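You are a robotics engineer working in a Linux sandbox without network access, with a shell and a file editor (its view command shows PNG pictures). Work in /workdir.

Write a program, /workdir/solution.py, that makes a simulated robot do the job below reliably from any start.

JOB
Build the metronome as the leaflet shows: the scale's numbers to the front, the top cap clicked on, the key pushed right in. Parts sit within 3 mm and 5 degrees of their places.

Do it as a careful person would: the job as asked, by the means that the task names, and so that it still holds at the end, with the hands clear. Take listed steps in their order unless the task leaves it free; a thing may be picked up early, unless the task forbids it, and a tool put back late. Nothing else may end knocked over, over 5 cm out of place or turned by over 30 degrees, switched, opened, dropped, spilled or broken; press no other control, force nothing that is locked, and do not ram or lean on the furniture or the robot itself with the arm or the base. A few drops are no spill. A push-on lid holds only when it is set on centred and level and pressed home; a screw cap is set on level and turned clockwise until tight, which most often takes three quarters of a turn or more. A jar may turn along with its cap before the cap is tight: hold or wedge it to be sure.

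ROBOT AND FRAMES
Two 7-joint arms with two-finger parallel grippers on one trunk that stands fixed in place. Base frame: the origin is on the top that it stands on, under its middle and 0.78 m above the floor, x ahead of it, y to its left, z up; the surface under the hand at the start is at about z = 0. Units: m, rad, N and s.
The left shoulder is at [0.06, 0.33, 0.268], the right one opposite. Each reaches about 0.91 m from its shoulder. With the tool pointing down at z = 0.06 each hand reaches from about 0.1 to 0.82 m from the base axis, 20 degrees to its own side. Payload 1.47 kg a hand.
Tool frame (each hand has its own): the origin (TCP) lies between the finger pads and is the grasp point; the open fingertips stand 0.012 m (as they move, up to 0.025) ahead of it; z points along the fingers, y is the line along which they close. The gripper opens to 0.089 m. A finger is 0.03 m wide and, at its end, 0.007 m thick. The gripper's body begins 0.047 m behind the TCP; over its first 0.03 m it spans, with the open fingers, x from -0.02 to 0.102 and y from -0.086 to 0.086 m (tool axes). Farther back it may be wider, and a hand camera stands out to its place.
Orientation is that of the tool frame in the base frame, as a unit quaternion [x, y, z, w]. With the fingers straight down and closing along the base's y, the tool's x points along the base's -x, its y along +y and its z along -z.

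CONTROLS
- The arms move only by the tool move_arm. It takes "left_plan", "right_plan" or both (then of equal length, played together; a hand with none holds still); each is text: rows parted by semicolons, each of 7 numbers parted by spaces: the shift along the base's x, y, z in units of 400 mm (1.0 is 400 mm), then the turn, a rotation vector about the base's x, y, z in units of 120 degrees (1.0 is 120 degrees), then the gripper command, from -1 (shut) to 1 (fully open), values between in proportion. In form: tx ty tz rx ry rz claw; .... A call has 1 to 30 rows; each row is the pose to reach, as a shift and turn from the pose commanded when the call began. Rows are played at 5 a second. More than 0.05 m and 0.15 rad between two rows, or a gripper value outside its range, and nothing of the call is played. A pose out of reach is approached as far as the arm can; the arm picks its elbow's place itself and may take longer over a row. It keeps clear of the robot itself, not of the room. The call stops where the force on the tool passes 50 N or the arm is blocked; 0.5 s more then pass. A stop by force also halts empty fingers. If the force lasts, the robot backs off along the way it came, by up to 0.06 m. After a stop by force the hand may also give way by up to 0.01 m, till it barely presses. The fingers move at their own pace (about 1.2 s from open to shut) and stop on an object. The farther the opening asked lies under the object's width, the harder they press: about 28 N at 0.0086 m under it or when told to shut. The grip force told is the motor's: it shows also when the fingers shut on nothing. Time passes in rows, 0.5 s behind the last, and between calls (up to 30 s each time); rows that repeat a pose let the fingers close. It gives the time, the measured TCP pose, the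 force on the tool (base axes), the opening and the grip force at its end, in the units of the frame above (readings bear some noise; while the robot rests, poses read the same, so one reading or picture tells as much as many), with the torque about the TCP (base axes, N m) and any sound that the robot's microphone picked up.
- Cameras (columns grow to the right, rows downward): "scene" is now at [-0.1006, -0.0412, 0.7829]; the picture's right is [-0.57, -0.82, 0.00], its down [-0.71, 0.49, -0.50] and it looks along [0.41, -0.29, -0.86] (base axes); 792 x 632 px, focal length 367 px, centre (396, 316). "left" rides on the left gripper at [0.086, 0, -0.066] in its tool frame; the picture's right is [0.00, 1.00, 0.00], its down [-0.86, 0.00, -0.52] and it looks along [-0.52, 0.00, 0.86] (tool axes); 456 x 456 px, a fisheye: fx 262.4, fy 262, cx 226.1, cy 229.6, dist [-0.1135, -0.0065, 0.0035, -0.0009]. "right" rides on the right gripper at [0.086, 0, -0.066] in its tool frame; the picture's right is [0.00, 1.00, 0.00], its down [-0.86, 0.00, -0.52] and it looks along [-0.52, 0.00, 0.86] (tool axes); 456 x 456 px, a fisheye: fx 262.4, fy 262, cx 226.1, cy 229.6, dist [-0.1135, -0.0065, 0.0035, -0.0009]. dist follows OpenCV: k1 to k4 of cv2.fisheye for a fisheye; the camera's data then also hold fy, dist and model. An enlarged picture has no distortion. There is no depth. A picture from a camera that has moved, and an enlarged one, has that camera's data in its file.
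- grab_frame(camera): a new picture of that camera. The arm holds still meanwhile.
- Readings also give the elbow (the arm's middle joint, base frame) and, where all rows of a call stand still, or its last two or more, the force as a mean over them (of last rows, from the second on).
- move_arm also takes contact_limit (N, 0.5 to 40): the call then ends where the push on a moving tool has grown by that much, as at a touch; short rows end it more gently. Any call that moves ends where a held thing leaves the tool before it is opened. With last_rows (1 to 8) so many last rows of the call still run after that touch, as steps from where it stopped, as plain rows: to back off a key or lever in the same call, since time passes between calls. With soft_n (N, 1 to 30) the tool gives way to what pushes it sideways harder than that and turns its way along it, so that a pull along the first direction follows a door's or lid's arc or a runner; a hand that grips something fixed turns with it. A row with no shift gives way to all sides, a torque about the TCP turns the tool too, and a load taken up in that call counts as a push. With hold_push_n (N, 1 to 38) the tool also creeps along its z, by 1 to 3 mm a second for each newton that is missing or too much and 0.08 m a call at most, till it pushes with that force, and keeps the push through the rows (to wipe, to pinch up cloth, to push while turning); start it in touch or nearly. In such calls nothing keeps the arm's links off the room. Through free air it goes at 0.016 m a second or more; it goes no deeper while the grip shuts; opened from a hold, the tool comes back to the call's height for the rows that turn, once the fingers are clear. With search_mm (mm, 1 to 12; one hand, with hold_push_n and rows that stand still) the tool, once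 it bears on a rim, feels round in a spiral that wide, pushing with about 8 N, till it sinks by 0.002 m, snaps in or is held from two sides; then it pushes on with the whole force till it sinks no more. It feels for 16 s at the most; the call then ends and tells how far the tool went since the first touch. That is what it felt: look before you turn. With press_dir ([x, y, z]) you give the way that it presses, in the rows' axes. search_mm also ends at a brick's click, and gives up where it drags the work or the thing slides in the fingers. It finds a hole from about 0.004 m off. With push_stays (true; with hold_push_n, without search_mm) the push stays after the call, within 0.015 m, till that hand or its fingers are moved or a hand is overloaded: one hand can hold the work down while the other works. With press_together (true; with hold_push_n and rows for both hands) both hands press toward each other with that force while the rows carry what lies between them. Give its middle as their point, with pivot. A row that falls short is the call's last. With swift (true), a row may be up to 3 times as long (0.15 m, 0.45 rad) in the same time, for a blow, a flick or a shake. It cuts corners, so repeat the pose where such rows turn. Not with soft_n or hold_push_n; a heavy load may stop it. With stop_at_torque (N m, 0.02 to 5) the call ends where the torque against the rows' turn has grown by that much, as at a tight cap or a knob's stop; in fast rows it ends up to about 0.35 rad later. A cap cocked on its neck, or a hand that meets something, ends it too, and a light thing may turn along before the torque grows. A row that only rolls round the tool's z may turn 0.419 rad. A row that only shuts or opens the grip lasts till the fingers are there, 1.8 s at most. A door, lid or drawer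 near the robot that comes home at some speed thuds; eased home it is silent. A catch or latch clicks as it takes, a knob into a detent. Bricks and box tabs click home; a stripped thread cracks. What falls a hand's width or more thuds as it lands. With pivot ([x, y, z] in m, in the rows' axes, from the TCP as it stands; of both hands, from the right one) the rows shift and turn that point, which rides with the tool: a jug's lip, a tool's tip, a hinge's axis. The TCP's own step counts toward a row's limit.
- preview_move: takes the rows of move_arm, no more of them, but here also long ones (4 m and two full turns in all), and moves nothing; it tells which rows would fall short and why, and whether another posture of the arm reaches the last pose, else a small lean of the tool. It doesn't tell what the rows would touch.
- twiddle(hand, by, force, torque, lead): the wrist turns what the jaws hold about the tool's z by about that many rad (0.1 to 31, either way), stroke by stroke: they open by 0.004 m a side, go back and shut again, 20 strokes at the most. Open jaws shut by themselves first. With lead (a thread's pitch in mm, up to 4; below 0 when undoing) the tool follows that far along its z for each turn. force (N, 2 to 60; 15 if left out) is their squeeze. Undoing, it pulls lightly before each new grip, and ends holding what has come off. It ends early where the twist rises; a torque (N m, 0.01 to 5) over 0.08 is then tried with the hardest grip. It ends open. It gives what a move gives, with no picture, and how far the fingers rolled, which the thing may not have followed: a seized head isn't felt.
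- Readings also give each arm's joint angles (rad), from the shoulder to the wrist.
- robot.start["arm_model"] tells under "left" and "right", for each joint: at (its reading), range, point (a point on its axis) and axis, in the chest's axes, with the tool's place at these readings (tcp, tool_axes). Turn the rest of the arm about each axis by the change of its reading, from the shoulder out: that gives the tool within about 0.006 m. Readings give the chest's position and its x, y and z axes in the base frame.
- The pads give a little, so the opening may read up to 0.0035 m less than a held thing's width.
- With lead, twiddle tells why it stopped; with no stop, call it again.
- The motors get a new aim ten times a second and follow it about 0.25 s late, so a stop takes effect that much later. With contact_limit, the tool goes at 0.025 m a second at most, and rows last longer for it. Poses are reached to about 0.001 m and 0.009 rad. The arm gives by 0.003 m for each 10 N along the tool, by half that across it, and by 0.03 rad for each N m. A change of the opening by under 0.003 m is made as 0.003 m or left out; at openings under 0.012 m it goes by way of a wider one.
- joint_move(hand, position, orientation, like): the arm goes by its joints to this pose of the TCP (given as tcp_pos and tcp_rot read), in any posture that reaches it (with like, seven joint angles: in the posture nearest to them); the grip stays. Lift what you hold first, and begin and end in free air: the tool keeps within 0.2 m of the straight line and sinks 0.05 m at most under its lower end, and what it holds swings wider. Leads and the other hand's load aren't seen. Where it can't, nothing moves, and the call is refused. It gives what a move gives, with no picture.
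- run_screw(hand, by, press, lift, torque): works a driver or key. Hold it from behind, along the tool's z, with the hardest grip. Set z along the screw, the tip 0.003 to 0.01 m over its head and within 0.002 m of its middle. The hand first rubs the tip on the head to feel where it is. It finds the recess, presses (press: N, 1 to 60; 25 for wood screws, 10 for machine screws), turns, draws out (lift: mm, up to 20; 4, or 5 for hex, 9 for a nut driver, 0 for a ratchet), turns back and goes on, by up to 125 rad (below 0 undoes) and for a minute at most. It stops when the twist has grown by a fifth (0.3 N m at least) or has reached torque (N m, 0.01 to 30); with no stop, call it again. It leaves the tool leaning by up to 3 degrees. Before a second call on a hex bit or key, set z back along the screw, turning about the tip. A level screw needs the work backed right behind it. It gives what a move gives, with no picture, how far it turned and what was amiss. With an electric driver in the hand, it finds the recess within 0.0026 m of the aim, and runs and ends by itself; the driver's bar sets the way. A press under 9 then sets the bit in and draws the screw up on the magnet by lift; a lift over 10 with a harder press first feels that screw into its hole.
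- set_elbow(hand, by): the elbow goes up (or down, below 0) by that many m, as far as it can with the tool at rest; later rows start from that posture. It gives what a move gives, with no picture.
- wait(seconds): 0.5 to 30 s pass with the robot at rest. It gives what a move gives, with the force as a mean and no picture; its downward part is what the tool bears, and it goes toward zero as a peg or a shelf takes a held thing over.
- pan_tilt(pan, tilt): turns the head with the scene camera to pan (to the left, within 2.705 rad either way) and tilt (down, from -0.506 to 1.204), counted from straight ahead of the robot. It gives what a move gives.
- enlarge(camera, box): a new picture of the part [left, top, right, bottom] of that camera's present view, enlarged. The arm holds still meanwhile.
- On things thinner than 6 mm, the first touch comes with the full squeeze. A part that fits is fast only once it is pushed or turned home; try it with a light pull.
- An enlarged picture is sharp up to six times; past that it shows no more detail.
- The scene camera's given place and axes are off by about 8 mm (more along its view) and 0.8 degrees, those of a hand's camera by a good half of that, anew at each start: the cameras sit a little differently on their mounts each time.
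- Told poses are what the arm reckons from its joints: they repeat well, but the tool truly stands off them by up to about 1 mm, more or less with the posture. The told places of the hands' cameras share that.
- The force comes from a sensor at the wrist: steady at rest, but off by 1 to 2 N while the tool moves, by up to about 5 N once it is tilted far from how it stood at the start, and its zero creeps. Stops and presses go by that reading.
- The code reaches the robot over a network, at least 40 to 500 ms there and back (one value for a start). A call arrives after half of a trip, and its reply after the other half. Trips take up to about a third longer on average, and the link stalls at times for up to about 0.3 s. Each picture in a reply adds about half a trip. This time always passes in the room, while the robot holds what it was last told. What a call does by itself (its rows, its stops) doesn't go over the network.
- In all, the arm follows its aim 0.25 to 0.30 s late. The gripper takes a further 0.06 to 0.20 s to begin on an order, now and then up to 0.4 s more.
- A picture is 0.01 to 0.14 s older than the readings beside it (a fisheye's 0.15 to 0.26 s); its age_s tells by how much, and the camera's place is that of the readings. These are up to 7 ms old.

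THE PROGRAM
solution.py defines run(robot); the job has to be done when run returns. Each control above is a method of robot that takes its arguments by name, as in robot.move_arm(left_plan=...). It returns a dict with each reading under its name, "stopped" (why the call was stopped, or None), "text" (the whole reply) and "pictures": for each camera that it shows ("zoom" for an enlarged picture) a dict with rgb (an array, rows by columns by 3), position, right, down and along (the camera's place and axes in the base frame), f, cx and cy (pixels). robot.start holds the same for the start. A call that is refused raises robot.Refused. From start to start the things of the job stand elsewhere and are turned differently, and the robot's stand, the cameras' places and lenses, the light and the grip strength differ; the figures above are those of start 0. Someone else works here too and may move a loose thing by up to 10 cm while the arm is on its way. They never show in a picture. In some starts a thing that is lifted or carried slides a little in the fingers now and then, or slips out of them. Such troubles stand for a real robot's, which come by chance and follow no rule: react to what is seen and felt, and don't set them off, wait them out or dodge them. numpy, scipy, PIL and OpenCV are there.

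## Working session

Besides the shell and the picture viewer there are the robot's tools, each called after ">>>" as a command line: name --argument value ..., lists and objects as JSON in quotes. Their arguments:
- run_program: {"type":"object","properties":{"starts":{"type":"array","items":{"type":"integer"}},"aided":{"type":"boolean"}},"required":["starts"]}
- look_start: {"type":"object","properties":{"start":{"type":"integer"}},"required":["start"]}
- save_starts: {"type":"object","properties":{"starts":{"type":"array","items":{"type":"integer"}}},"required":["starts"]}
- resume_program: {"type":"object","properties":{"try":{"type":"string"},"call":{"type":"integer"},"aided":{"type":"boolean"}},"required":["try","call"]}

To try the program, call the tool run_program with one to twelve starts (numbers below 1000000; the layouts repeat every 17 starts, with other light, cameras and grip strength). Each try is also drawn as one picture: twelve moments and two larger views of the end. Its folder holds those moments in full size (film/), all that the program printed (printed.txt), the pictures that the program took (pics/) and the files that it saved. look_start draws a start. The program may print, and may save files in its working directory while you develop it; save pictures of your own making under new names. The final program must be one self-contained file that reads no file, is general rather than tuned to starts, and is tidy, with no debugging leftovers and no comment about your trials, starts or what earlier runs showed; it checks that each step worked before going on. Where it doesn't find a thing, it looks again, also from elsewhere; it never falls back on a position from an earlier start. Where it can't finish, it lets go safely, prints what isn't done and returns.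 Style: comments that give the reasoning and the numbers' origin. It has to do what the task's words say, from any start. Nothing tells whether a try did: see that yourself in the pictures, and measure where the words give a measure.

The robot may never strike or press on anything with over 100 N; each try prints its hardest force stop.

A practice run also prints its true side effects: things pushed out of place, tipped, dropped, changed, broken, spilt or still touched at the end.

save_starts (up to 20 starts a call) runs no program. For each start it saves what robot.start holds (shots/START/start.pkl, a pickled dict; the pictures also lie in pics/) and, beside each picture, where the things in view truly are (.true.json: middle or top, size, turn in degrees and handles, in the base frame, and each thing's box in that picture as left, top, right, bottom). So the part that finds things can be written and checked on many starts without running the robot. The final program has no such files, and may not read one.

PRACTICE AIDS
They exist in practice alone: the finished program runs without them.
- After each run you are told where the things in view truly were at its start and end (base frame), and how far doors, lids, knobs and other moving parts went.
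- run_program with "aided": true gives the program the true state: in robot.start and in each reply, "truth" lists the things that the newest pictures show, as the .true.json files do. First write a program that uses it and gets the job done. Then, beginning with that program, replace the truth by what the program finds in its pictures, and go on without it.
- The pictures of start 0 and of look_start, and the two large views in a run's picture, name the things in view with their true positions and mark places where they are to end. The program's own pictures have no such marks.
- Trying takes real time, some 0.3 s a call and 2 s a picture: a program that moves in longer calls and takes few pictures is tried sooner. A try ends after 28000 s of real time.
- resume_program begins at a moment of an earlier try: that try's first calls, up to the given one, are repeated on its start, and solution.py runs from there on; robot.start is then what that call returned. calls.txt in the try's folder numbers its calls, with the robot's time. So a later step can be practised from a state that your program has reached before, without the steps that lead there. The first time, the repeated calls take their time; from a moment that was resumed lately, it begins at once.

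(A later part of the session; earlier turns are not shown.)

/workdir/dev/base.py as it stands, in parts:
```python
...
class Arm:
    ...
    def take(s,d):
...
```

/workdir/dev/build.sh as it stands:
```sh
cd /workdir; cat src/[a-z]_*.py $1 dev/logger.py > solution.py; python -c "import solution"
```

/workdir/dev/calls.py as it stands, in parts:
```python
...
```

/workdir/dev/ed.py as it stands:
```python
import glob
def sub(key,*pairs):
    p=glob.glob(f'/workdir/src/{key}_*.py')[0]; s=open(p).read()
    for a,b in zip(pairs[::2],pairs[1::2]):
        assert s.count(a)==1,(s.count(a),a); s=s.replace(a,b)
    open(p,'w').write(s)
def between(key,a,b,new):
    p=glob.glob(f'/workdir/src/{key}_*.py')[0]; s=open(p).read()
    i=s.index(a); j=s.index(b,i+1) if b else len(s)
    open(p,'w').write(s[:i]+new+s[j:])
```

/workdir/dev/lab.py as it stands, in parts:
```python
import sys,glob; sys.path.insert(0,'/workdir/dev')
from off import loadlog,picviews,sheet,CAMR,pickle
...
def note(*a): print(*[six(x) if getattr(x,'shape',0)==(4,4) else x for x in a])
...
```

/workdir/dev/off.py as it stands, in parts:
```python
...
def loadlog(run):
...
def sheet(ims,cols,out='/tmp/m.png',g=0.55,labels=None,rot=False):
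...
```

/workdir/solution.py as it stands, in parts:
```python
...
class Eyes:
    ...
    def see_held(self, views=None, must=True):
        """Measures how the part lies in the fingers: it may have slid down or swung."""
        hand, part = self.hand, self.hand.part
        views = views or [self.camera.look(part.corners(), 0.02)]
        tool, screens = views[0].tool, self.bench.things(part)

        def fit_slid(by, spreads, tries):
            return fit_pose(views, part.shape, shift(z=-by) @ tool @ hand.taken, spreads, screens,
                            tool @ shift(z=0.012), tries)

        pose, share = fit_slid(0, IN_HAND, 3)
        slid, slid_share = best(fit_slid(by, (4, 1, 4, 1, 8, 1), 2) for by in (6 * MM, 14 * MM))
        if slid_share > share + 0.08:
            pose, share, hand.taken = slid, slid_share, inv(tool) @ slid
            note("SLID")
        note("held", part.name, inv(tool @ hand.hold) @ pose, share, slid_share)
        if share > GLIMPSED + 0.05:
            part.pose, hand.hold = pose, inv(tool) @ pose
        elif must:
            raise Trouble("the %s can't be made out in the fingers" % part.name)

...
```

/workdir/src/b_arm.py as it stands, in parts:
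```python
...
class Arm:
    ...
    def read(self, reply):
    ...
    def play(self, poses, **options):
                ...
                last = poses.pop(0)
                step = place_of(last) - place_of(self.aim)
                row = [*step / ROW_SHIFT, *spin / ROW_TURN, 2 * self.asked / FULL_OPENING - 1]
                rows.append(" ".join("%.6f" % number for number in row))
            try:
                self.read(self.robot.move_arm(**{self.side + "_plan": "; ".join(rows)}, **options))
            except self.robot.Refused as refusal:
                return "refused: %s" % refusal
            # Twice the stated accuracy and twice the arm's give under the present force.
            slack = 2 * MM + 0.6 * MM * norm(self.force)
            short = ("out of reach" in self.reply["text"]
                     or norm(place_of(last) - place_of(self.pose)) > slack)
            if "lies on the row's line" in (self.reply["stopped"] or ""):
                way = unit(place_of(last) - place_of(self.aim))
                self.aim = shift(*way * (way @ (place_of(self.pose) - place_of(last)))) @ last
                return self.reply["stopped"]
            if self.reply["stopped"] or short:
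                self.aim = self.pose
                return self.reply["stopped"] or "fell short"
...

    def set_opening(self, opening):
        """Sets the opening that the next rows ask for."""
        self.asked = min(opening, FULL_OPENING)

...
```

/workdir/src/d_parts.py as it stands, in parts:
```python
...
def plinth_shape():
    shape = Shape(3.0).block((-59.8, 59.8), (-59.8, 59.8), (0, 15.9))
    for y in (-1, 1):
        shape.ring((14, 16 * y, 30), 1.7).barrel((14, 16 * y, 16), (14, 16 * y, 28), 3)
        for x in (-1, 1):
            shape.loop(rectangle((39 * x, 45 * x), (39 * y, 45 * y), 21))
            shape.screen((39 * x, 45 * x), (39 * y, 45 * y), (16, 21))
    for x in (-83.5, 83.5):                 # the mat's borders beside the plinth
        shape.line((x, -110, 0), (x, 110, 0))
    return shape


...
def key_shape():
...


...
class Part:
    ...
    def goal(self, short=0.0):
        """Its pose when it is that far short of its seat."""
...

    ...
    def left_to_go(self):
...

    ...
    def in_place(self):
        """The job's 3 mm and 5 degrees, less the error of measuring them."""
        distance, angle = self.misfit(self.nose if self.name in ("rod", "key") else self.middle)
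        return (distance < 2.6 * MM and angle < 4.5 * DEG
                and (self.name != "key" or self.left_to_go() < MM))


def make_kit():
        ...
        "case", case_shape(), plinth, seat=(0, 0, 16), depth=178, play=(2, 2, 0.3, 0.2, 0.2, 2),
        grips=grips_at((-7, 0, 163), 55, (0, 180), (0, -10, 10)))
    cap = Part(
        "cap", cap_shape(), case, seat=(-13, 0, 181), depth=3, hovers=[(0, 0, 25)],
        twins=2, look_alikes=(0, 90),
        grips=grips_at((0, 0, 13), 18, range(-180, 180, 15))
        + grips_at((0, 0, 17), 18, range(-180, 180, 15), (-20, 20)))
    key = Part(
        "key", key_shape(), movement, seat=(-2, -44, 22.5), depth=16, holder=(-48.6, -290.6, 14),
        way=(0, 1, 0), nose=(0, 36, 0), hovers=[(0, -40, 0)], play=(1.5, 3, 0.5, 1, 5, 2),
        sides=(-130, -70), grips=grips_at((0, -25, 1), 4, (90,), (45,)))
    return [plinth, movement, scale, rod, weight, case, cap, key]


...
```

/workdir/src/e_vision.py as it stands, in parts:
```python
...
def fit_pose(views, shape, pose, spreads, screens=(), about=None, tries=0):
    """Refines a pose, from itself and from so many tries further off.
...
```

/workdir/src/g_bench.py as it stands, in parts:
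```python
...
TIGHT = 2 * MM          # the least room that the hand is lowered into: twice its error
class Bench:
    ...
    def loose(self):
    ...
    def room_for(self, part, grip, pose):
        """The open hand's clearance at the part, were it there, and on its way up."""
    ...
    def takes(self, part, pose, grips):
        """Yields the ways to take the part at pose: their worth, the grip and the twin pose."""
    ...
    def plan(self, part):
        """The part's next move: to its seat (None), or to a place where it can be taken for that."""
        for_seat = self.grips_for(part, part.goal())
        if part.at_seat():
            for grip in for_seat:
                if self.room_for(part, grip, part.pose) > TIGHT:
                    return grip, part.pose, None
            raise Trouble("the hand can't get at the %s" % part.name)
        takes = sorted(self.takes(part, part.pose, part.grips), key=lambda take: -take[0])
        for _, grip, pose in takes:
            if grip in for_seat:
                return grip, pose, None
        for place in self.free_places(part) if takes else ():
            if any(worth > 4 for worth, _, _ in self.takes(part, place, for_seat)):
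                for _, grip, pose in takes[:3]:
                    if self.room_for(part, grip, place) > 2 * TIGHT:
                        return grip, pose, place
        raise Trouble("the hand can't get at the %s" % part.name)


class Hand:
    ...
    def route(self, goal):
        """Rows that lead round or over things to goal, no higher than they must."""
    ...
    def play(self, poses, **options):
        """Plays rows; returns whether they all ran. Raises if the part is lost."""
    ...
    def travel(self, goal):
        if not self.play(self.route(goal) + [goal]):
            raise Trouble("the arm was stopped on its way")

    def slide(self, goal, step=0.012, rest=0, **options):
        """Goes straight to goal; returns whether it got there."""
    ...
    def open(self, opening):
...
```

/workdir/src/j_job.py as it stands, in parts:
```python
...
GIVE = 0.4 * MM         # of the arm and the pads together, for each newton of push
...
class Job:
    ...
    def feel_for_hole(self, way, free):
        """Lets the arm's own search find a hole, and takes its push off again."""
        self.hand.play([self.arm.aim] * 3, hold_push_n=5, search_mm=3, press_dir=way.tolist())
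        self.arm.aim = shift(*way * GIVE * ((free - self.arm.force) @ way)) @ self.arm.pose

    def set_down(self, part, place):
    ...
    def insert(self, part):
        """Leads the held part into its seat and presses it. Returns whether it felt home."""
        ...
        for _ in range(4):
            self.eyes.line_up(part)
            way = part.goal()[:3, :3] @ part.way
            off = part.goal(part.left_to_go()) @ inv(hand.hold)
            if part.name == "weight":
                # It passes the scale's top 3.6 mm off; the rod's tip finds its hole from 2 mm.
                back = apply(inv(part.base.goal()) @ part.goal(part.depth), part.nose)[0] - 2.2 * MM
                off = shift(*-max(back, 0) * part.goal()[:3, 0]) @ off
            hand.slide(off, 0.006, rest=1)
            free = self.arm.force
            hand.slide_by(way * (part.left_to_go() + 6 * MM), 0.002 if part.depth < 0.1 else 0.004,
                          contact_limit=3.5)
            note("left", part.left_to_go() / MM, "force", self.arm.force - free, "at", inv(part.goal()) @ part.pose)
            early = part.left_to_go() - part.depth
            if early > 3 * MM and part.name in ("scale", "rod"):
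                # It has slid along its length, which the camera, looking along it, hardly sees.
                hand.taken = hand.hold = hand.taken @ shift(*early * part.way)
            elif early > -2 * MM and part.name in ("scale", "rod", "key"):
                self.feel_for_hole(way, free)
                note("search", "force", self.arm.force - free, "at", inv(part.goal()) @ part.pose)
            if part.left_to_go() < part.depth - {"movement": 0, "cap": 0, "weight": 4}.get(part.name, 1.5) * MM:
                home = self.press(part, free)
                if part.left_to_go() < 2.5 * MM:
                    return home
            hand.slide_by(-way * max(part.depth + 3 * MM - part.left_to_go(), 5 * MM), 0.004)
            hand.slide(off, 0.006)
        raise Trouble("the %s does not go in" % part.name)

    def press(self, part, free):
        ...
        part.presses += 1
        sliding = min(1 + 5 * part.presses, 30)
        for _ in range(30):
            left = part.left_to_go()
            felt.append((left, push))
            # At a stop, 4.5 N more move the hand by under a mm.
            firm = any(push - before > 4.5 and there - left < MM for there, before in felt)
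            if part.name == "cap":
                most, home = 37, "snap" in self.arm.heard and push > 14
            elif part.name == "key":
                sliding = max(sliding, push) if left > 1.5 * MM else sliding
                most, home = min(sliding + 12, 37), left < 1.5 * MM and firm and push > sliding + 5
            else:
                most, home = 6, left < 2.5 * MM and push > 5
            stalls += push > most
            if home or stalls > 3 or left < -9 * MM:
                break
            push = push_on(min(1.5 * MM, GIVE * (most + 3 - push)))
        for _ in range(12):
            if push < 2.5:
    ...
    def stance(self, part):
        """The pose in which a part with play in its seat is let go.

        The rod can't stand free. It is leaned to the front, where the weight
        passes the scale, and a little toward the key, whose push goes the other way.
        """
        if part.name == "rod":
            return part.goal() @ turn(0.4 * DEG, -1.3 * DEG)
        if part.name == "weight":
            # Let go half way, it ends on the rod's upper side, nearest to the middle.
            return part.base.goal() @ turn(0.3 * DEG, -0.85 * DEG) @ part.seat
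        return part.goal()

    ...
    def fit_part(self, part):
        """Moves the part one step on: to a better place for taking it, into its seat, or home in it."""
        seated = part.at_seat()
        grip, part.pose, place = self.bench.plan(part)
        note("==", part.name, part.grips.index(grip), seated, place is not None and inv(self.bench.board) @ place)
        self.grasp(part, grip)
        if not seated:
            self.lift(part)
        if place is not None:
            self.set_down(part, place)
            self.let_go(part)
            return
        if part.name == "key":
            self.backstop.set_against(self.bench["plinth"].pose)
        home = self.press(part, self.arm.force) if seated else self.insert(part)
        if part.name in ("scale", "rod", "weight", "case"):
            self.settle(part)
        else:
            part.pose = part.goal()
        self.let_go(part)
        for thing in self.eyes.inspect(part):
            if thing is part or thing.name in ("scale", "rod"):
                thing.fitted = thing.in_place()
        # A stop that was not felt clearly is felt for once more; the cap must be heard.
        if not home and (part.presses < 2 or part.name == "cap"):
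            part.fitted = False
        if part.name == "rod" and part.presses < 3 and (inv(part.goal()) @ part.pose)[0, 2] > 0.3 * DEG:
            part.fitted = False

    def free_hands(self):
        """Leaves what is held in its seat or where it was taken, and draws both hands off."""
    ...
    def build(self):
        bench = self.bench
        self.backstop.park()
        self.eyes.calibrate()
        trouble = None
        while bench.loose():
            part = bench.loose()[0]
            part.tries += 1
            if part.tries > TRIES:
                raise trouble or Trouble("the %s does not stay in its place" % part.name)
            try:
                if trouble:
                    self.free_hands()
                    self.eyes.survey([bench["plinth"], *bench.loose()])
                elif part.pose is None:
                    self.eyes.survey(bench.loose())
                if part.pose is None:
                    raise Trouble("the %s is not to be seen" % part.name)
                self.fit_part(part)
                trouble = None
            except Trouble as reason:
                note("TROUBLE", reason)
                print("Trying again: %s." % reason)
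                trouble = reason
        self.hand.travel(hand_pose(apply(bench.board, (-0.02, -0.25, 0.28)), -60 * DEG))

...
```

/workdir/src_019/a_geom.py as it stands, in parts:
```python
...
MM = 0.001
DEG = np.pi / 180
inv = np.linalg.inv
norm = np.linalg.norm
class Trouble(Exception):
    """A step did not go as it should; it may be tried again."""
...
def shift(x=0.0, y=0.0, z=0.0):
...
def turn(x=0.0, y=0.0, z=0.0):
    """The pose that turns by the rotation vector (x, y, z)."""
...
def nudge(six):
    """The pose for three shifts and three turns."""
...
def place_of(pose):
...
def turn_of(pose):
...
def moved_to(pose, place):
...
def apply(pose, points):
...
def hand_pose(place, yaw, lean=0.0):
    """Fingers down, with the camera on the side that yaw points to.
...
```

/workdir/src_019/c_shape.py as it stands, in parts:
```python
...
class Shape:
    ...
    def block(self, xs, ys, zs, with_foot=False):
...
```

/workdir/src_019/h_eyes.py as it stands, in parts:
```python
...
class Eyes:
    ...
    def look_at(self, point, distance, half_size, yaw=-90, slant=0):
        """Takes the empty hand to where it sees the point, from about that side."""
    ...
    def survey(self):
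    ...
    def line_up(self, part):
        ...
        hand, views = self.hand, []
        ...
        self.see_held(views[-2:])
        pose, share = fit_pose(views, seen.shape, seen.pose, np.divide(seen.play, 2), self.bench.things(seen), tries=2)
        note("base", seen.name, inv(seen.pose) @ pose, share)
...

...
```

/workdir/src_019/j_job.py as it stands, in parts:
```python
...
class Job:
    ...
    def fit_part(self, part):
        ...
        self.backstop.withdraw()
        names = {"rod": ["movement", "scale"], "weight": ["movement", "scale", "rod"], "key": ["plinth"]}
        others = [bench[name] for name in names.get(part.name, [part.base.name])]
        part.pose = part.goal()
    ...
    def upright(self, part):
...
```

```bash
cd /workdir && cp -r src src_022 && cat > /tmp/e.py <<'E'
import sys; sys.path.insert(0,'/workdir/dev')
from ed import *
sub('b','''            # Twice the stated accuracy and twice the arm's give under the present force.
            slack = 2 * MM + 0.6 * MM * norm(self.force)
''','''            # Well past the stated accuracy and the arm's give under the present force.
            slack = 5 * MM + 0.6 * MM * norm(self.force)
''','''    def set_opening(self''','''    def trim(self):
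        """In free air, takes the aim half way to the measured pose.

        Rows count from the robot's own aim, which a stop changes by an untold mm or two.
        """
        off = inv(self.aim) @ self.pose
        self.aim = self.aim @ nudge(np.r_[place_of(off), turn_of(off)] / 2)

    def flipped(self):
        """Whether the upper arm has rolled over on passing upright, which leaves its joints near their ends."""
        return self.joints[1] > 0 and abs(self.joints[2]) > np.pi / 2

    def flip_back(self):
        """Takes up the posture of the start again, with the tool where it is."""
        try:
            self.read(self.robot.joint_move(
                hand=self.side, position=self.reply[self.side + "_tcp_pos"],
                orientation=self.reply[self.side + "_tcp_rot"],
                like=[*self.robot.start[self.side + "_joint angles"][:6], self.joints[6]]))
        except self.robot.Refused as refusal:
            print("The arm keeps its posture: %s" % refusal)
        self.aim = self.pose

    def set_opening(self''')
sub('d','.block((-59.8, 59.8), (-59.8, 59.8), (0, 15.9))','.block((-59.8, 59.8), (-59.8, 59.8), (0.5, 15.9), with_foot=True)',
'"key", key_shape(), movement, seat=(-2, -44, 22.5), depth=16,','"key", key_shape(), plinth, seat=(-4, -43, 38.5), depth=17,',
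'''        return (distance < 2.6 * MM and angle < 4.5 * DEG
                and (self.name != "key" or self.left_to_go() < MM))''','''        if self.name == "key":              # its hole holds it sideways
            distance = self.left_to_go()
        return distance < 2.6 * MM and angle < 4.5 * DEG''',
'self.nose if self.name in ("rod", "key") else','self.nose if self.name == "rod" else')
sub('g','''            for grip in for_seat:
                if self.room_for(part, grip, part.pose) > TIGHT:
                    return grip, part.pose, None
            raise''','''            for _, grip, pose in sorted(self.takes(part, part.pose, for_seat), key=lambda take: -take[0]):
                if norm(turn_of(inv(part.goal()) @ pose)) < 12 * DEG:
                    return grip, pose, None
            raise''','''        if not self.play(self.route(goal) + [goal]):
            raise Trouble("the arm was stopped on its way")
''','''        self.arm.trim()
        if not self.play(self.route(goal) + [goal]):
            raise Trouble("the arm was stopped on its way")
        note("aim", inv(self.arm.aim) @ self.arm.pose) if norm(place_of(self.arm.aim) - place_of(self.arm.pose)) > 1.5 * MM else None

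    def right_posture(self):
        """Flips the arm back, off the board's right end, where the upper arm stands upright."""
        if self.arm.flipped():
            self.play(self.route(hand_pose(self.bench.shoulder + (0.08, -0.44, 0.06), -70 * DEG)))
            self.arm.flip_back()
            note("flip", self.arm.joints)
''')
sub('h','''        if slid_share > share + 0.08:''','''        if slid_share > share + 0.08 and pose[2, 3] - slid[2, 3] > 3 * MM:''',
'''        names = {"rod": ["movement", "scale"], "weight": ["movement", "scale", "rod"], "key": ["plinth"]}
        things = [self.bench[name] for name in names.get(part.name, [part.base.name])] + [part]''',
'''        names = {"scale": [], "rod": ["scale"], "weight": ["scale", "rod"], "case": []}
        things = [self.bench[name] for name in names.get(part.name, [part.base.name])] + [part]''',
'''np.divide(seen.play, 2), self.bench.things(seen), tries=2)''','''np.multiply(seen.play, 0.7), self.bench.things(seen), tries=3)''')
sub('j','''        self.hand.play([self.arm.aim] * 3, hold_push_n=5, search_mm=3, press_dir=way.tolist())
        self.arm.aim = shift(*way * GIVE * ((free - self.arm.force) @ way)) @ self.arm.pose
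''','''        arm, aim = self.arm, self.arm.aim
        self.hand.play([aim] * 3, hold_push_n=5, search_mm=3, press_dir=way.tolist())
        if not arm.reply["stopped"]:
            arm.aim = moved_to(aim, place_of(arm.pose) + GIVE * (free - arm.force))
''','find a hole, and takes its push off again.','find a hole. That moves the aim, which the force then tells.',
'''            hand.slide(off, 0.006, rest=1)
            free''','''            self.arm.trim()
            hand.slide(off, 0.006, rest=1)
            free''',
'''                if part.left_to_go() < 2.5 * MM:
                    return home''','''                # Far past its seat, it has gone down beside the hole. The key may have slid in the fingers.
                if part.left_to_go() < 3 * MM and (part.left_to_go() > -5 * MM or part.name == "key"):
                    return home''',
'''                most, home = 37, "snap"''','''                most, home = min(10 + 9 * part.presses, 37), "snap"''',
'''if left > 1.5 * MM else sliding
                most, home = min(sliding + 12, 37), left < 1.5 * MM and firm and push > sliding + 5''','''if left > 2.5 * MM else sliding
                most, home = min(sliding + 11, 37), left < 2.5 * MM and firm and push > sliding + 6''',
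'''        The rod can't stand free. It is leaned to the front, where the weight
        passes the scale, and a little toward the key, whose push goes the other way.''','''        The rod can't stand free. It is leaned toward the key, whose push shifts its
        foot the other way, and a little to the front, so that the weight passes the scale.''',
'turn(0.4 * DEG, -1.3 * DEG)','turn(1.4 * DEG, -0.35 * DEG)','turn(0.3 * DEG, -0.85 * DEG)','turn(1.0 * DEG, -0.15 * DEG)',
'(inv(part.goal()) @ part.pose)[0, 2] > 0.3 * DEG:','norm((part.pose - self.stance(part))[:3, 2]) > 1.5 * DEG:',
'''                    self.free_hands()
                    self.eyes.survey([bench["plinth"], *bench.loose()])
                elif part.pose is None:''','''                    self.free_hands()
                self.hand.right_posture()
                if trouble:
                    self.eyes.survey([bench["plinth"], *bench.loose()])
                elif part.pose is None:''')
E
python /tmp/e.py && sh dev/build.sh && python dev/calls.py 022_start9 1 84 | grep enl | tr '\n' ' '; echo; python dev/calls.py 022_start14 1 145 | grep enl | cut -d' ' -f1| tr '\n' ' '; python dev/calls.py 022_start14 143 143 rod; python - <<'E'
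exec(open('/workdir/dev/lab.py').read())
A=loadlog('022_start9'); B=loadlog('022_start14')
ims=[A[c][2]['pictures']['zoom']['rgb'] for c in (80,83)]+[c[2]['pictures']['zoom']['rgb'] for c in B[135:145] if c[0]=='enlarge'][::2]
print([i.shape for i in ims]); sheet([cv2.resize(i,(456,456)) for i in ims],2,rot=True,g=.7)
E
```

```text
5 enlarge {}  8 enlarge {}  10 enlarge {}  12 enlarge {}  14 enlarge {}  16 enlarge {}  18 enlarge {}  20 enlarge {}  22 enlarge {}  25 enlarge {}  28 enlarge {}  31 enlarge {}  37 enlarge {}  40 enlarge {}  43 enlarge {}  45 enlarge {}  46 enlarge {}  61 enlarge {}  64 enlarge {}  66 enlarge {}  69 enlarge {}  72 enlarge {}  78 enlarge {}  80 enlarge {}  83 enlarge {}  
5 8 10 12 14 16 18 20 22 25 28 30 36 39 42 44 45 54 57 59 62 65 67 68 82 85 87 90 93 95 96 103 104 111 112 119 120 131 134 138 140 143 143 enlarge {}  T[0.273, -0.394, 0.021] -139.0 99
[(456, 456, 3), (456, 456, 3), (456, 456, 3), (456, 456, 3)]
```

View /tmp/m.png

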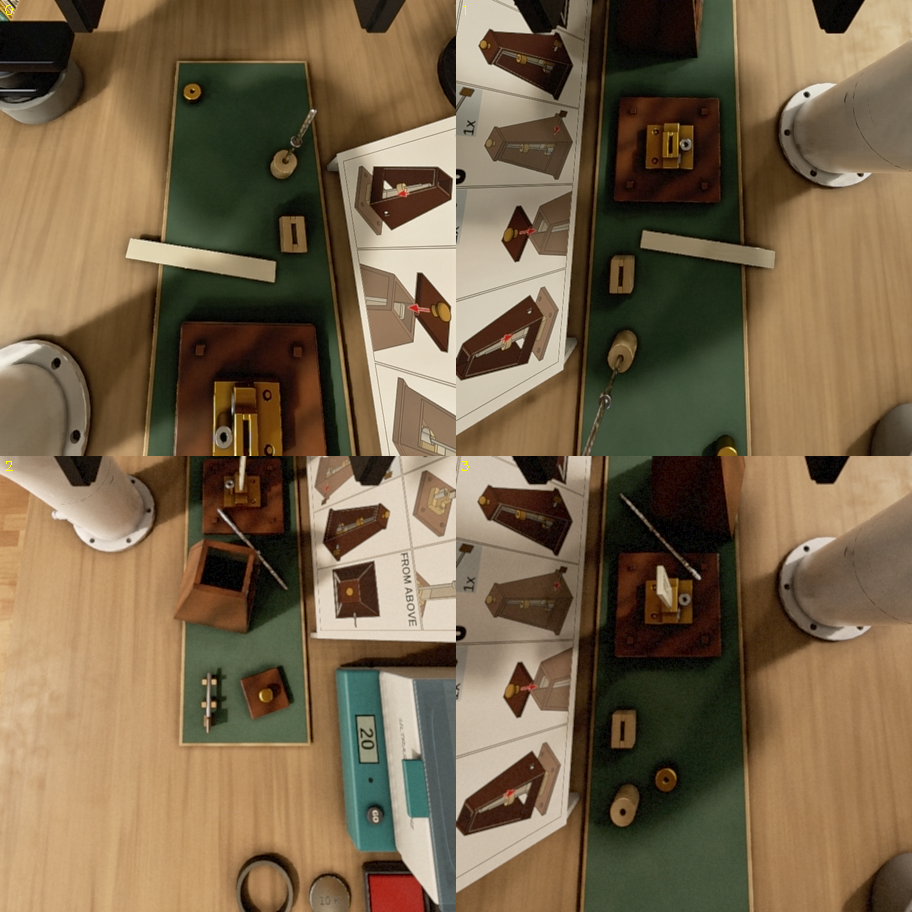

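```bash
cd /workdir && cat > dev/x_window.py <<'E'

_build=Job.build
def _b(s):
    _build(s)
    w,r=s.bench['weight'],s.bench['rod']
    views=[s.eyes.look_at(apply(w.pose,(0,0,0.02)),0.2,0.07,yaw,slant) for yaw,slant in ((-145,45),(145,45))]
    for p in (w,r):
        pose,share=fit_pose(views,p.shape,s.bench['plinth'].pose@shift(-0.02,0,0.119 if p is w else 0.03),(2,2,.3,1,1,0) if p is w else (1,1,.3,1.5,1.5,0),(),tries=4)
        note('window',p.name,inv(s.bench['plinth'].pose)@pose,share)
    if s.bench.board[1,3]<-0.34:
        a=s.arm
        s.hand.travel(hand_pose(s.bench.shoulder + (0.08, -0.44, 0.06), -70 * DEG))
        j=a.joints.copy(); note('before',j); j[0]+=np.pi; j[1]*=-1; j[2]-=np.pi*np.sign(j[2]); j=np.clip(j,-2.9,2.9)
        a.read(a.robot.joint_move(hand='right',position=a.reply['right_tcp_pos'],orientation=a.reply['right_tcp_rot'],like=j.tolist())); a.aim=a.pose
        note('flipped',a.joints)
        s.hand.travel(hand_pose(apply(s.bench.board,(0,0,0.35)),0)); note('at plinth',a.joints)
        s.hand.right_posture()
        s.hand.travel(hand_pose(apply(s.bench.board,(0,-0.2,0.35)),0)); note('at plinth',a.joints)
Job.build=_b
E
sh dev/build.sh dev/x_window.py
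```

```text
(no output)
```

>>> run_program --starts '[0,2,5,11,14,16]' --aided true

```text
start 0: the program ran to its end; ended at 536 s after 223 calls; force stops 0; side effects: none; picture: runs/023_start0/film.png
truly, at the start (base frame, m): clockwork movement middle [0.211, -0.015, 0.028], turned 26.0 degrees; tempo scale middle [0.309, -0.175, 0.083], turned -90.0 degrees; pendulum rod middle [0.302, -0.103, 0.086], turned -90.0 degrees; sliding weight middle [0.221, -0.147, 0.016], turned 131.0 degrees; pyramid case middle [0.233, -0.477, 0.1], turned -25.0 degrees; winding key middle [0.211, -0.601, 0.022], turned -90.0 degrees; top cap middle [0.31, -0.601, 0.022], turned 94.0 degrees; battery tester middle [0.592, 0.07, 0.563], turned 7.0 degrees; mug middle [0.588, -0.119, 0.588], turned -95.0 degrees; desk calculator seven button middle [0.541, -0.261, 0.561], slid to -0.0 (shut 0.0, open 0.003); desk calculator eight button middle [0.566, -0.258, 0.561], slid to -0.0 (shut 0.0, open 0.003); desk calculator four button middle [0.544, -0.287, 0.561], slid to -0.0 (shut 0.0, open 0.003); silver bangle middle [0.28, -0.82, 0.006], turned 0.0 degrees; desk calculator middle [0.582, -0.275, 0.549], turned 7.0 degrees; bench lamp middle [0.501, 0.01, 0.228], turned -90.0 degrees; ultrasonic cleaner start button middle [0.407, -0.72, 0.048], slid to -0.0 (shut 0.0, open 0.003)
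truly, at the end (base frame, m): clockwork movement middle [0.257, -0.31, 0.044], turned -90.0 degrees; tempo scale middle [0.261, -0.311, 0.127], turned -90.0 degrees; pendulum rod middle [0.286, -0.077, 0.013], turned 107.0 degrees; sliding weight middle [0.221, -0.147, 0.016], turned 131.0 degrees; pyramid case middle [0.233, -0.477, 0.1], turned -25.0 degrees; top cap middle [0.31, -0.601, 0.022], turned 94.0 degrees; metronome plinth middle [0.26, -0.31, 0.023], turned -90.0 degrees; project board middle [0.259, -0.31, 0.019], turned -90.0 degrees; leaflet middle [0.45, -0.31, 0.154], turned -90.0 degrees; battery tester middle [0.592, 0.07, 0.563], turned 7.0 degrees; battery tester contact spring middle [0.574, 0.04, 0.574], slid to -0.0 (shut 0.0, open 0.002); cell phone middle [0.595, 0.047, 0.545], turned -75.0 degrees; battery tester test button middle [0.614, 0.053, 0.576], slid to -0.0 (shut 0.0, open 0.003)
truly, parts that move: desk calculator seven button slides from 0 (shut) to 3 (open) mm: -0 at the start, -0 to -0 on the way, -0 at the end; desk calculator eight button slides from 0 (shut) to 3 (open) mm: -0 at the start, -0 to -0 on the way, -0 at the end; desk calculator four button slides from 0 (shut) to 3 (open) mm: -0 at the start, -0 to -0 on the way, -0 at the end; ultrasonic cleaner start button slides from 0 (shut) to 3 (open) mm: -0 at the start, -0 to -0 on the way, -0 at the end; ultrasonic cleaner lid turns from 0 (shut) to 100 (open) degrees: -0 at the start, -0 to -0 on the way, -0 at the end; bench lamp switch slides from 0 (shut) to 2 (open) mm: -0 at the start, -0 to -0 on the way, -0 at the end; battery tester contact spring slides from 0 (shut) to 2 (open) mm: -0 at the start, -0 to -0 on the way, -0 at the end; battery tester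 test button slides from 0 (shut) to 3 (open) mm: -0 at the start, -0 to -0 on the way, -0 at the end
Trying again: the movement slipped out of the fingers.
Trying again: the rod does not go in.
Trying again: the fingers shut to 0.0 mm on the rod.
Trying again: the fingers shut to 0.0 mm on the rod.
Trying again: the fingers shut to 0.0 mm on the rod.
Trying again: the fingers shut to 0.0 mm on the rod.
Trying again: the fingers shut to 0.0 mm on the rod.
Trying again: the fingers shut to 0.0 mm on the rod.
Stopped: the fingers shut to 0.0 mm on the rod. Not fitted: rod, weight, case, cap, key.

start 2: the program ran to its end; ended at 666 s after 328 calls; force stops 0; side effects: none; picture: runs/023_start2/film.png
truly, at the start (base frame, m): clockwork movement middle [0.22, -0.066, 0.028], turned 63.0 degrees; tempo scale middle [0.309, -0.225, 0.083], turned -90.0 degrees; pendulum rod middle [0.302, -0.153, 0.086], turned -90.0 degrees; sliding weight middle [0.225, -0.255, 0.016], turned 172.0 degrees; pyramid case middle [0.208, -0.508, 0.1], turned -150.0 degrees; winding key middle [0.211, -0.651, 0.022], turned -90.0 degrees; top cap middle [0.326, -0.65, 0.022], turned -69.0 degrees; mug middle [0.588, -0.169, 0.588], turned -95.0 degrees; silver bangle middle [0.28, -0.87, 0.006], turned 0.0 degrees; bench lamp middle [0.501, -0.04, 0.228], turned -90.0 degrees; ultrasonic cleaner start button middle [0.407, -0.77, 0.048], slid to -0.0 (shut 0.0, open 0.003); desk calculator middle [0.588, -0.333, 0.549], turned 8.0 degrees; running medal middle [0.36, -0.88, 0.003], turned 0.0 degrees
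truly, at the end (base frame, m): clockwork movement middle [0.258, -0.359, 0.044], turned -92.0 degrees; tempo scale middle [0.257, -0.358, 0.127], turned -92.0 degrees; pendulum rod middle [0.242, -0.36, 0.115], turned -106.0 degrees; sliding weight middle [0.242, -0.36, 0.135], turned 79.0 degrees; pyramid case middle [0.261, -0.36, 0.116], turned -90.0 degrees; top cap middle [0.249, -0.36, 0.219], turned 91.0 degrees; silver bangle middle [0.28, -0.87, 0.006], turned 0.0 degrees; ultrasonic cleaner start button middle [0.407, -0.77, 0.048], slid to -0.0 (shut 0.0, open 0.003); running medal middle [0.36, -0.88, 0.003], turned 0.0 degrees; ultrasonic cleaner lid middle [0.497, -0.71, 0.124], turned to -0.0 degrees (shut 0.0, open 100.0); denim patch middle [0.263, -1.046, 0.001], its own corners [[0.198, -1.115, 0.001], [0.326, -1.108, 0.005], [0.325, -0.981, 0.001], [0.197, -0.987, 0.001]], 100% lying open
truly, parts that move: ultrasonic cleaner start button slides from 0 (shut) to 3 (open) mm: -0 at the start, -0 to -0 on the way, -0 at the end; ultrasonic cleaner lid turns from 0 (shut) to 100 (open) degrees: -0 at the start, -0 to -0 on the way, -0 at the end; bench lamp switch slides from 0 (shut) to 2 (open) mm: -0 at the start, -0 to -0 on the way, -0 at the end
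Traceback (most recent call last):
  File "solution.py", line 1630, in run
    try: _run(r)
         ~~~~^^^
  File "solution.py", line 1586, in run
    job.build()
    ~~~~~~~~~^^
  File "solution.py", line 1603, in _b
    a.read(a.robot.joint_move(hand='right',position=a.reply['right_tcp_pos'],orientation=a.reply['right_tcp_rot'],like=j.tolist())); a.aim=a.pose
           ~~~~~~~~~~~~~~~~~~^^^^^^^^^^^^^^^^^^^^^^^^^^^^^^^^^^^^^^^^^^^^^^^^^^^^^^^^^^^^^^^^^^^^^^^^^^^^^^^^^^^^^^^^^^^^^^^^^^^^^
  File "solution.py", line 1621, in g
    try: o=f(**k)
           ~^^^^^
Refused: it found no way there; nothing moved

start 5: the program ran to its end; ended at 758 s after 337 calls; force stops 0; side effects: none; picture: runs/023_start5/film.png
truly, at the start (base frame, m): clockwork movement middle [0.261, -0.143, 0.028], turned -140.0 degrees; tempo scale middle [0.309, -0.275, 0.083], turned -90.0 degrees; pendulum rod middle [0.302, -0.203, 0.086], turned -90.0 degrees; sliding weight middle [0.205, -0.295, 0.016], turned 172.0 degrees; pyramid case middle [0.207, -0.569, 0.1], turned 20.0 degrees; winding key middle [0.211, -0.701, 0.022], turned -90.0 degrees; top cap middle [0.315, -0.69, 0.022], turned 83.0 degrees; mug middle [0.588, -0.219, 0.588], turned -95.0 degrees; silver bangle middle [0.28, -0.92, 0.006], turned 0.0 degrees; desk calculator seven button middle [0.538, -0.363, 0.561], slid to -0.0 (shut 0.0, open 0.003); bench lamp middle [0.501, -0.09, 0.228], turned -90.0 degrees; ultrasonic cleaner start button middle [0.407, -0.82, 0.048], slid to -0.0 (shut 0.0, open 0.003); desk calculator eight button middle [0.564, -0.361, 0.561], slid to -0.0 (shut 0.0, open 0.003); desk calculator four button middle [0.54, -0.389, 0.561], slid to -0.0 (shut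 0.0, open 0.003); desk calculator nine button middle [0.59, -0.359, 0.561], slid to -0.0 (shut 0.0, open 0.003); running medal middle [0.36, -0.93, 0.003], turned 0.0 degrees
truly, at the end (base frame, m): clockwork movement middle [0.258, -0.408, 0.044], turned -92.0 degrees; tempo scale middle [0.256, -0.408, 0.127], turned -91.0 degrees; pendulum rod middle [0.24, -0.41, 0.115], turned -107.0 degrees; sliding weight middle [0.24, -0.41, 0.135], turned 156.0 degrees; pyramid case middle [0.259, -0.408, 0.116], turned -90.0 degrees; top cap middle [0.247, -0.408, 0.219], turned -90.0 degrees; silver bangle middle [0.28, -0.92, 0.006], turned 0.0 degrees; rechargeable battery middle [0.552, 0.055, 0.547], turned -92.0 degrees; ultrasonic cleaner start button middle [0.407, -0.82, 0.048], slid to -0.0 (shut 0.0, open 0.003); ultrasonic cleaner lid middle [0.497, -0.76, 0.124], turned to -0.0 degrees (shut 0.0, open 100.0); running medal middle [0.36, -0.93, 0.003], turned 0.0 degrees; ultrasonic cleaner middle [0.478, -0.76, 0.06], turned -90.0 degrees
truly, parts that move: desk calculator seven button slides from 0 (shut) to 3 (open) mm: -0 at the start, -0 to -0 on the way, -0 at the end; ultrasonic cleaner start button slides from 0 (shut) to 3 (open) mm: -0 at the start, -0 to -0 on the way, -0 at the end; desk calculator eight button slides from 0 (shut) to 3 (open) mm: -0 at the start, -0 to -0 on the way, -0 at the end; desk calculator four button slides from 0 (shut) to 3 (open) mm: -0 at the start, -0 to -0 on the way, -0 at the end; desk calculator nine button slides from 0 (shut) to 3 (open) mm: -0 at the start, -0 to -0 on the way, -0 at the end; ultrasonic cleaner lid turns from 0 (shut) to 100 (open) degrees: -0 at the start, -0 to -0 on the way, -0 at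 the end; desk calculator one button slides from 0 (shut) to 3 (open) mm: -0 at the start, -0 to -0 on the way, -0 at the end; desk calculator clear button slides from 0 (shut) to 3 (open) mm: -0 at the start, -0 to -0 on the way, -0 at the end
Trying again: the movement is not where it was.
Traceback (most recent call last):
  File "solution.py", line 1630, in run
    try: _run(r)
         ~~~~^^^
  File "solution.py", line 1586, in run
    job.build()
    ~~~~~~~~~^^
  File "solution.py", line 1603, in _b
    a.read(a.robot.joint_move(hand='right',position=a.reply['right_tcp_pos'],orientation=a.reply['right_tcp_rot'],like=j.tolist())); a.aim=a.pose
           ~~~~~~~~~~~~~~~~~~^^^^^^^^^^^^^^^^^^^^^^^^^^^^^^^^^^^^^^^^^^^^^^^^^^^^^^^^^^^^^^^^^^^^^^^^^^^^^^^^^^^^^^^^^^^^^^^^^^^^^
  File "solution.py", line 1621, in g
    try: o=f(**k)
           ~^^^^^
Refused: it found no way there; nothing moved

start 11: the program ran to its end; ended at 549 s after 213 calls; force stops 0; side effects: none; picture: runs/023_start11/film.png
truly, at the start (base frame, m): clockwork movement middle [0.22, -0.135, 0.028], turned -82.0 degrees; tempo scale middle [0.309, -0.125, 0.083], turned -90.0 degrees; pendulum rod middle [0.302, -0.053, 0.086], turned -90.0 degrees; sliding weight middle [0.231, -0.041, 0.016], turned 40.0 degrees; pyramid case middle [0.264, -0.396, 0.1], turned -177.0 degrees; winding key middle [0.211, -0.551, 0.022], turned -90.0 degrees; top cap middle [0.31, -0.546, 0.022], turned 47.0 degrees; mug middle [0.588, -0.069, 0.588], turned -95.0 degrees; desk calculator middle [0.598, -0.227, 0.549], turned 7.0 degrees; silver bangle middle [0.28, -0.77, 0.006], turned 0.0 degrees; bench lamp middle [0.501, 0.06, 0.228], turned -90.0 degrees; leaflet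 middle [0.45, -0.26, 0.154], turned -90.0 degrees; denim patch middle [0.263, -0.946, 0.001], its own corners [[0.198, -1.015, 0.001], [0.326, -1.008, 0.005], [0.325, -0.881, 0.001], [0.197, -0.887, 0.001]], 100% lying open; running medal middle [0.36, -0.78, 0.003], turned 0.0 degrees; ultrasonic cleaner start button middle [0.407, -0.67, 0.048], slid to -0.0 (shut 0.0, open 0.003)
truly, at the end (base frame, m): clockwork movement middle [0.258, -0.26, 0.044], turned -90.0 degrees; tempo scale middle [0.256, -0.26, 0.127], turned -90.0 degrees; pendulum rod middle [0.216, -0.055, 0.022], turned -94.0 degrees; sliding weight middle [0.231, -0.041, 0.016], turned 40.0 degrees; pyramid case middle [0.264, -0.396, 0.1], turned -177.0 degrees; winding key middle [0.211, -0.551, 0.022], turned -90.0 degrees; top cap middle [0.31, -0.546, 0.022], turned 47.0 degrees; metronome plinth middle [0.26, -0.26, 0.023], turned -90.0 degrees; project board middle [0.259, -0.26, 0.019], turned -90.0 degrees; leaflet middle [0.45, -0.26, 0.154], turned -90.0 degrees
truly, parts that move: ultrasonic cleaner start button slides from 0 (shut) to 3 (open) mm: -0 at the start, -0 to -0 on the way, -0 at the end; ultrasonic cleaner lid turns from 0 (shut) to 100 (open) degrees: -0 at the start, -0 to -0 on the way, -0 at the end; sewing machine presser foot lever slides from 0 (shut) to 16 (open) mm: 0 at the start, 0 to 0 on the way, 0 at the end; bench lamp switch slides from 0 (shut) to 2 (open) mm: -0 at the start, -0 to -0 on the way, -0 at the end
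Trying again: the rod does not go in.
Trying again: the fingers shut to 0.0 mm on the rod.
Trying again: the fingers shut to 0.0 mm on the rod.
Trying again: the fingers shut to 0.0 mm on the rod.
Trying again: the fingers shut to 0.0 mm on the rod.
Trying again: the fingers shut to 0.0 mm on the rod.
Trying again: the fingers shut to 0.0 mm on the rod.
Stopped: the fingers shut to 0.0 mm on the rod. Not fitted: rod, weight, case, cap, key.

start 14: the program ran to its end; ended at 517 s after 269 calls; force stops 0; side effects: none; picture: runs/023_start14/film.png
truly, at the start (base frame, m): clockwork movement middle [0.258, -0.187, 0.028], turned -6.0 degrees; tempo scale middle [0.309, -0.175, 0.083], turned -90.0 degrees; pendulum rod middle [0.302, -0.103, 0.086], turned -90.0 degrees; sliding weight middle [0.26, -0.127, 0.016], turned -98.0 degrees; pyramid case middle [0.222, -0.452, 0.1], turned 78.0 degrees; winding key middle [0.211, -0.601, 0.022], turned -90.0 degrees; top cap middle [0.286, -0.592, 0.022], turned -72.0 degrees; mug middle [0.588, -0.119, 0.588], turned -95.0 degrees; silver bangle middle [0.28, -0.82, 0.006], turned 0.0 degrees; desk calculator seven button middle [0.542, -0.258, 0.561], slid to -0.0 (shut 0.0, open 0.003); desk calculator eight button middle [0.568, -0.256, 0.561], slid to -0.0 (shut 0.0, open 0.003); desk calculator four button middle [0.544, -0.284, 0.561], slid to -0.0 (shut 0.0, open 0.003); desk calculator nine button middle [0.594, -0.254, 0.561], slid to -0.0 (shut 0.0, open 0.003); desk calculator middle [0.582, -0.273, 0.549], turned 4.0 degrees; desk calculator five button middle [0.57, -0.282, 0.561], slid to -0.0 (shut 0.0, open 0.003); desk calculator one button middle [0.546, -0.31, 0.561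], slid to -0.0 (shut 0.0, open 0.003)
truly, at the end (base frame, m): clockwork movement middle [0.258, -0.309, 0.044], turned -92.0 degrees; tempo scale middle [0.256, -0.309, 0.127], turned -92.0 degrees; pendulum rod middle [0.241, -0.31, 0.115], turned -107.0 degrees; sliding weight middle [0.242, -0.31, 0.135], turned -139.0 degrees; pyramid case middle [0.258, -0.311, 0.116], turned -90.0 degrees; winding key middle [0.255, -0.353, 0.047], turned -91.0 degrees; top cap middle [0.246, -0.311, 0.219], turned -90.0 degrees; leaflet middle [0.45, -0.31, 0.154], turned -90.0 degrees; metronome plinth middle [0.26, -0.31, 0.023], turned -90.0 degrees; project board middle [0.259, -0.31, 0.019], turned -90.0 degrees; battery tester middle [0.577, 0.051, 0.563], turned 8.0 degrees; desk calculator one button middle [0.546, -0.31, 0.561], slid to -0.0 (shut 0.0, open 0.003); desk calculator four button middle [0.544, -0.284, 0.561], slid to -0.0 (shut 0.0, open 0.003); desk calculator clear button middle [0.547, -0.336, 0.561], slid to -0.0 (shut 0.0, open 0.003); desk calculator seven button middle [0.542, -0.258, 0.561], slid to -0.0 (shut 0.0, open 0.003); battery tester contact spring middle [0.559, 0.02, 0.574], slid to -0.0 (shut 0.0, open 0.002)
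truly, parts that move: desk calculator seven button slides from 0 (shut) to 3 (open) mm: -0 at the start, -0 to -0 on the way, -0 at the end; desk calculator eight button slides from 0 (shut) to 3 (open) mm: -0 at the start, -0 to -0 on the way, -0 at the end; desk calculator four button slides from 0 (shut) to 3 (open) mm: -0 at the start, -0 to -0 on the way, -0 at the end; desk calculator nine button slides from 0 (shut) to 3 (open) mm: -0 at the start, -0 to -0 on the way, -0 at the end; desk calculator five button slides from 0 (shut) to 3 (open) mm: -0 at the start, -0 to -0 on the way, -0 at the end; desk calculator one button slides from 0 (shut) to 3 (open) mm: -0 at the start, -0 to -0 on the way, -0 at the end; ultrasonic cleaner start button slides from 0 (shut) to 3 (open) mm: -0 at the start, -0 to -0 on the way, -0 at the end; ultrasonic cleaner lid turns from 0 (shut) to 100 (open) degrees: -0 at the start, -0 to -0 on the way, -0 at the end
The metronome is built.

start 16: the program ran to its end; ended at 591 s after 277 calls; force stops 0; side effects: none; picture: runs/023_start16/film.png
truly, at the start (base frame, m): clockwork movement middle [0.259, -0.253, 0.028], turned -87.0 degrees; tempo scale middle [0.309, -0.225, 0.083], turned -90.0 degrees; pendulum rod middle [0.302, -0.153, 0.086], turned -90.0 degrees; sliding weight middle [0.278, -0.072, 0.016], turned 61.0 degrees; pyramid case middle [0.232, -0.541, 0.1], turned 174.0 degrees; winding key middle [0.211, -0.651, 0.022], turned -90.0 degrees; top cap middle [0.296, -0.645, 0.022], turned -90.0 degrees; cell phone middle [0.593, -0.034, 0.545], turned -85.0 degrees; mug middle [0.588, -0.169, 0.588], turned -95.0 degrees; silver bangle middle [0.28, -0.87, 0.006], turned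 0.0 degrees; desk calculator seven button middle [0.555, -0.319, 0.561], slid to -0.0 (shut 0.0, open 0.003); bench lamp middle [0.501, -0.04, 0.228], turned -90.0 degrees; ultrasonic cleaner start button middle [0.407, -0.77, 0.048], slid to -0.0 (shut 0.0, open 0.003); desk calculator eight button middle [0.581, -0.318, 0.561], slid to -0.0 (shut 0.0, open 0.003); desk calculator four button middle [0.555, -0.345, 0.561], slid to -0.0 (shut 0.0, open 0.003); running medal middle [0.36, -0.88, 0.003], turned 0.0 degrees
truly, at the end (base frame, m): clockwork movement middle [0.258, -0.358, 0.044], turned -92.0 degrees; tempo scale middle [0.256, -0.358, 0.127], turned -92.0 degrees; pendulum rod middle [0.242, -0.358, 0.115], turned -107.0 degrees; sliding weight middle [0.243, -0.358, 0.135], turned 20.0 degrees; pyramid case middle [0.259, -0.359, 0.116], turned -90.0 degrees; top cap middle [0.246, -0.359, 0.219], turned -90.0 degrees; silver bangle middle [0.28, -0.87, 0.006], turned 0.0 degrees; ultrasonic cleaner start button middle [0.407, -0.77, 0.048], slid to -0.0 (shut 0.0, open 0.003); running medal middle [0.36, -0.88, 0.003], turned 0.0 degrees; ultrasonic cleaner lid middle [0.497, -0.71, 0.124], turned to -0.0 degrees (shut 0.0, open 100.0); denim patch middle [0.263, -1.046, 0.001], its own corners [[0.198, -1.115, 0.001], [0.326, -1.108, 0.005], [0.325, -0.981, 0.001], [0.197, -0.987, 0.001]], 100% lying open; rechargeable battery middle [0.649, 0.081, 0.547], turned -105.0 degrees
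truly, parts that move: desk calculator seven button slides from 0 (shut) to 3 (open) mm: -0 at the start, -0 to -0 on the way, -0 at the end; ultrasonic cleaner start button slides from 0 (shut) to 3 (open) mm: -0 at the start, -0 to -0 on the way, -0 at the end; desk calculator eight button slides from 0 (shut) to 3 (open) mm: -0 at the start, -0 to -0 on the way, -0 at the end; desk calculator four button slides from 0 (shut) to 3 (open) mm: -0 at the start, -0 to -0 on the way, -0 at the end; ultrasonic cleaner lid turns from 0 (shut) to 100 (open) degrees: -0 at the start, -0 to -0 on the way, -0 at the end; desk calculator one button slides from 0 (shut) to 3 (open) mm: -0 at the start, -0 to -0 on the way, -0 at the end; desk calculator clear button slides from 0 (shut) to 3 (open) mm: -0 at the start, -0 to -0 on the way, -0 at the end; desk calculator zero button slides from 0 (shut) to 3 (open) mm: -0 at the start, -0 to -0 on the way, -0 at the end
Traceback (most recent call last):
  File "solution.py", line 1630, in run
    try: _run(r)
         ~~~~^^^
  File "solution.py", line 1586, in run
    job.build()
    ~~~~~~~~~^^
  File "solution.py", line 1603, in _b
    a.read(a.robot.joint_move(hand='right',position=a.reply['right_tcp_pos'],orientation=a.reply['right_tcp_rot'],like=j.tolist())); a.aim=a.pose
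           ~~~~~~~~~~~~~~~~~~^^^^^^^^^^^^^^^^^^^^^^^^^^^^^^^^^^^^^^^^^^^^^^^^^^^^^^^^^^^^^^^^^^^^^^^^^^^^^^^^^^^^^^^^^^^^^^^^^^^^^
  File "solution.py", line 1621, in g
    try: o=f(**k)
           ~^^^^^
Refused: it found no way there; nothing moved
```

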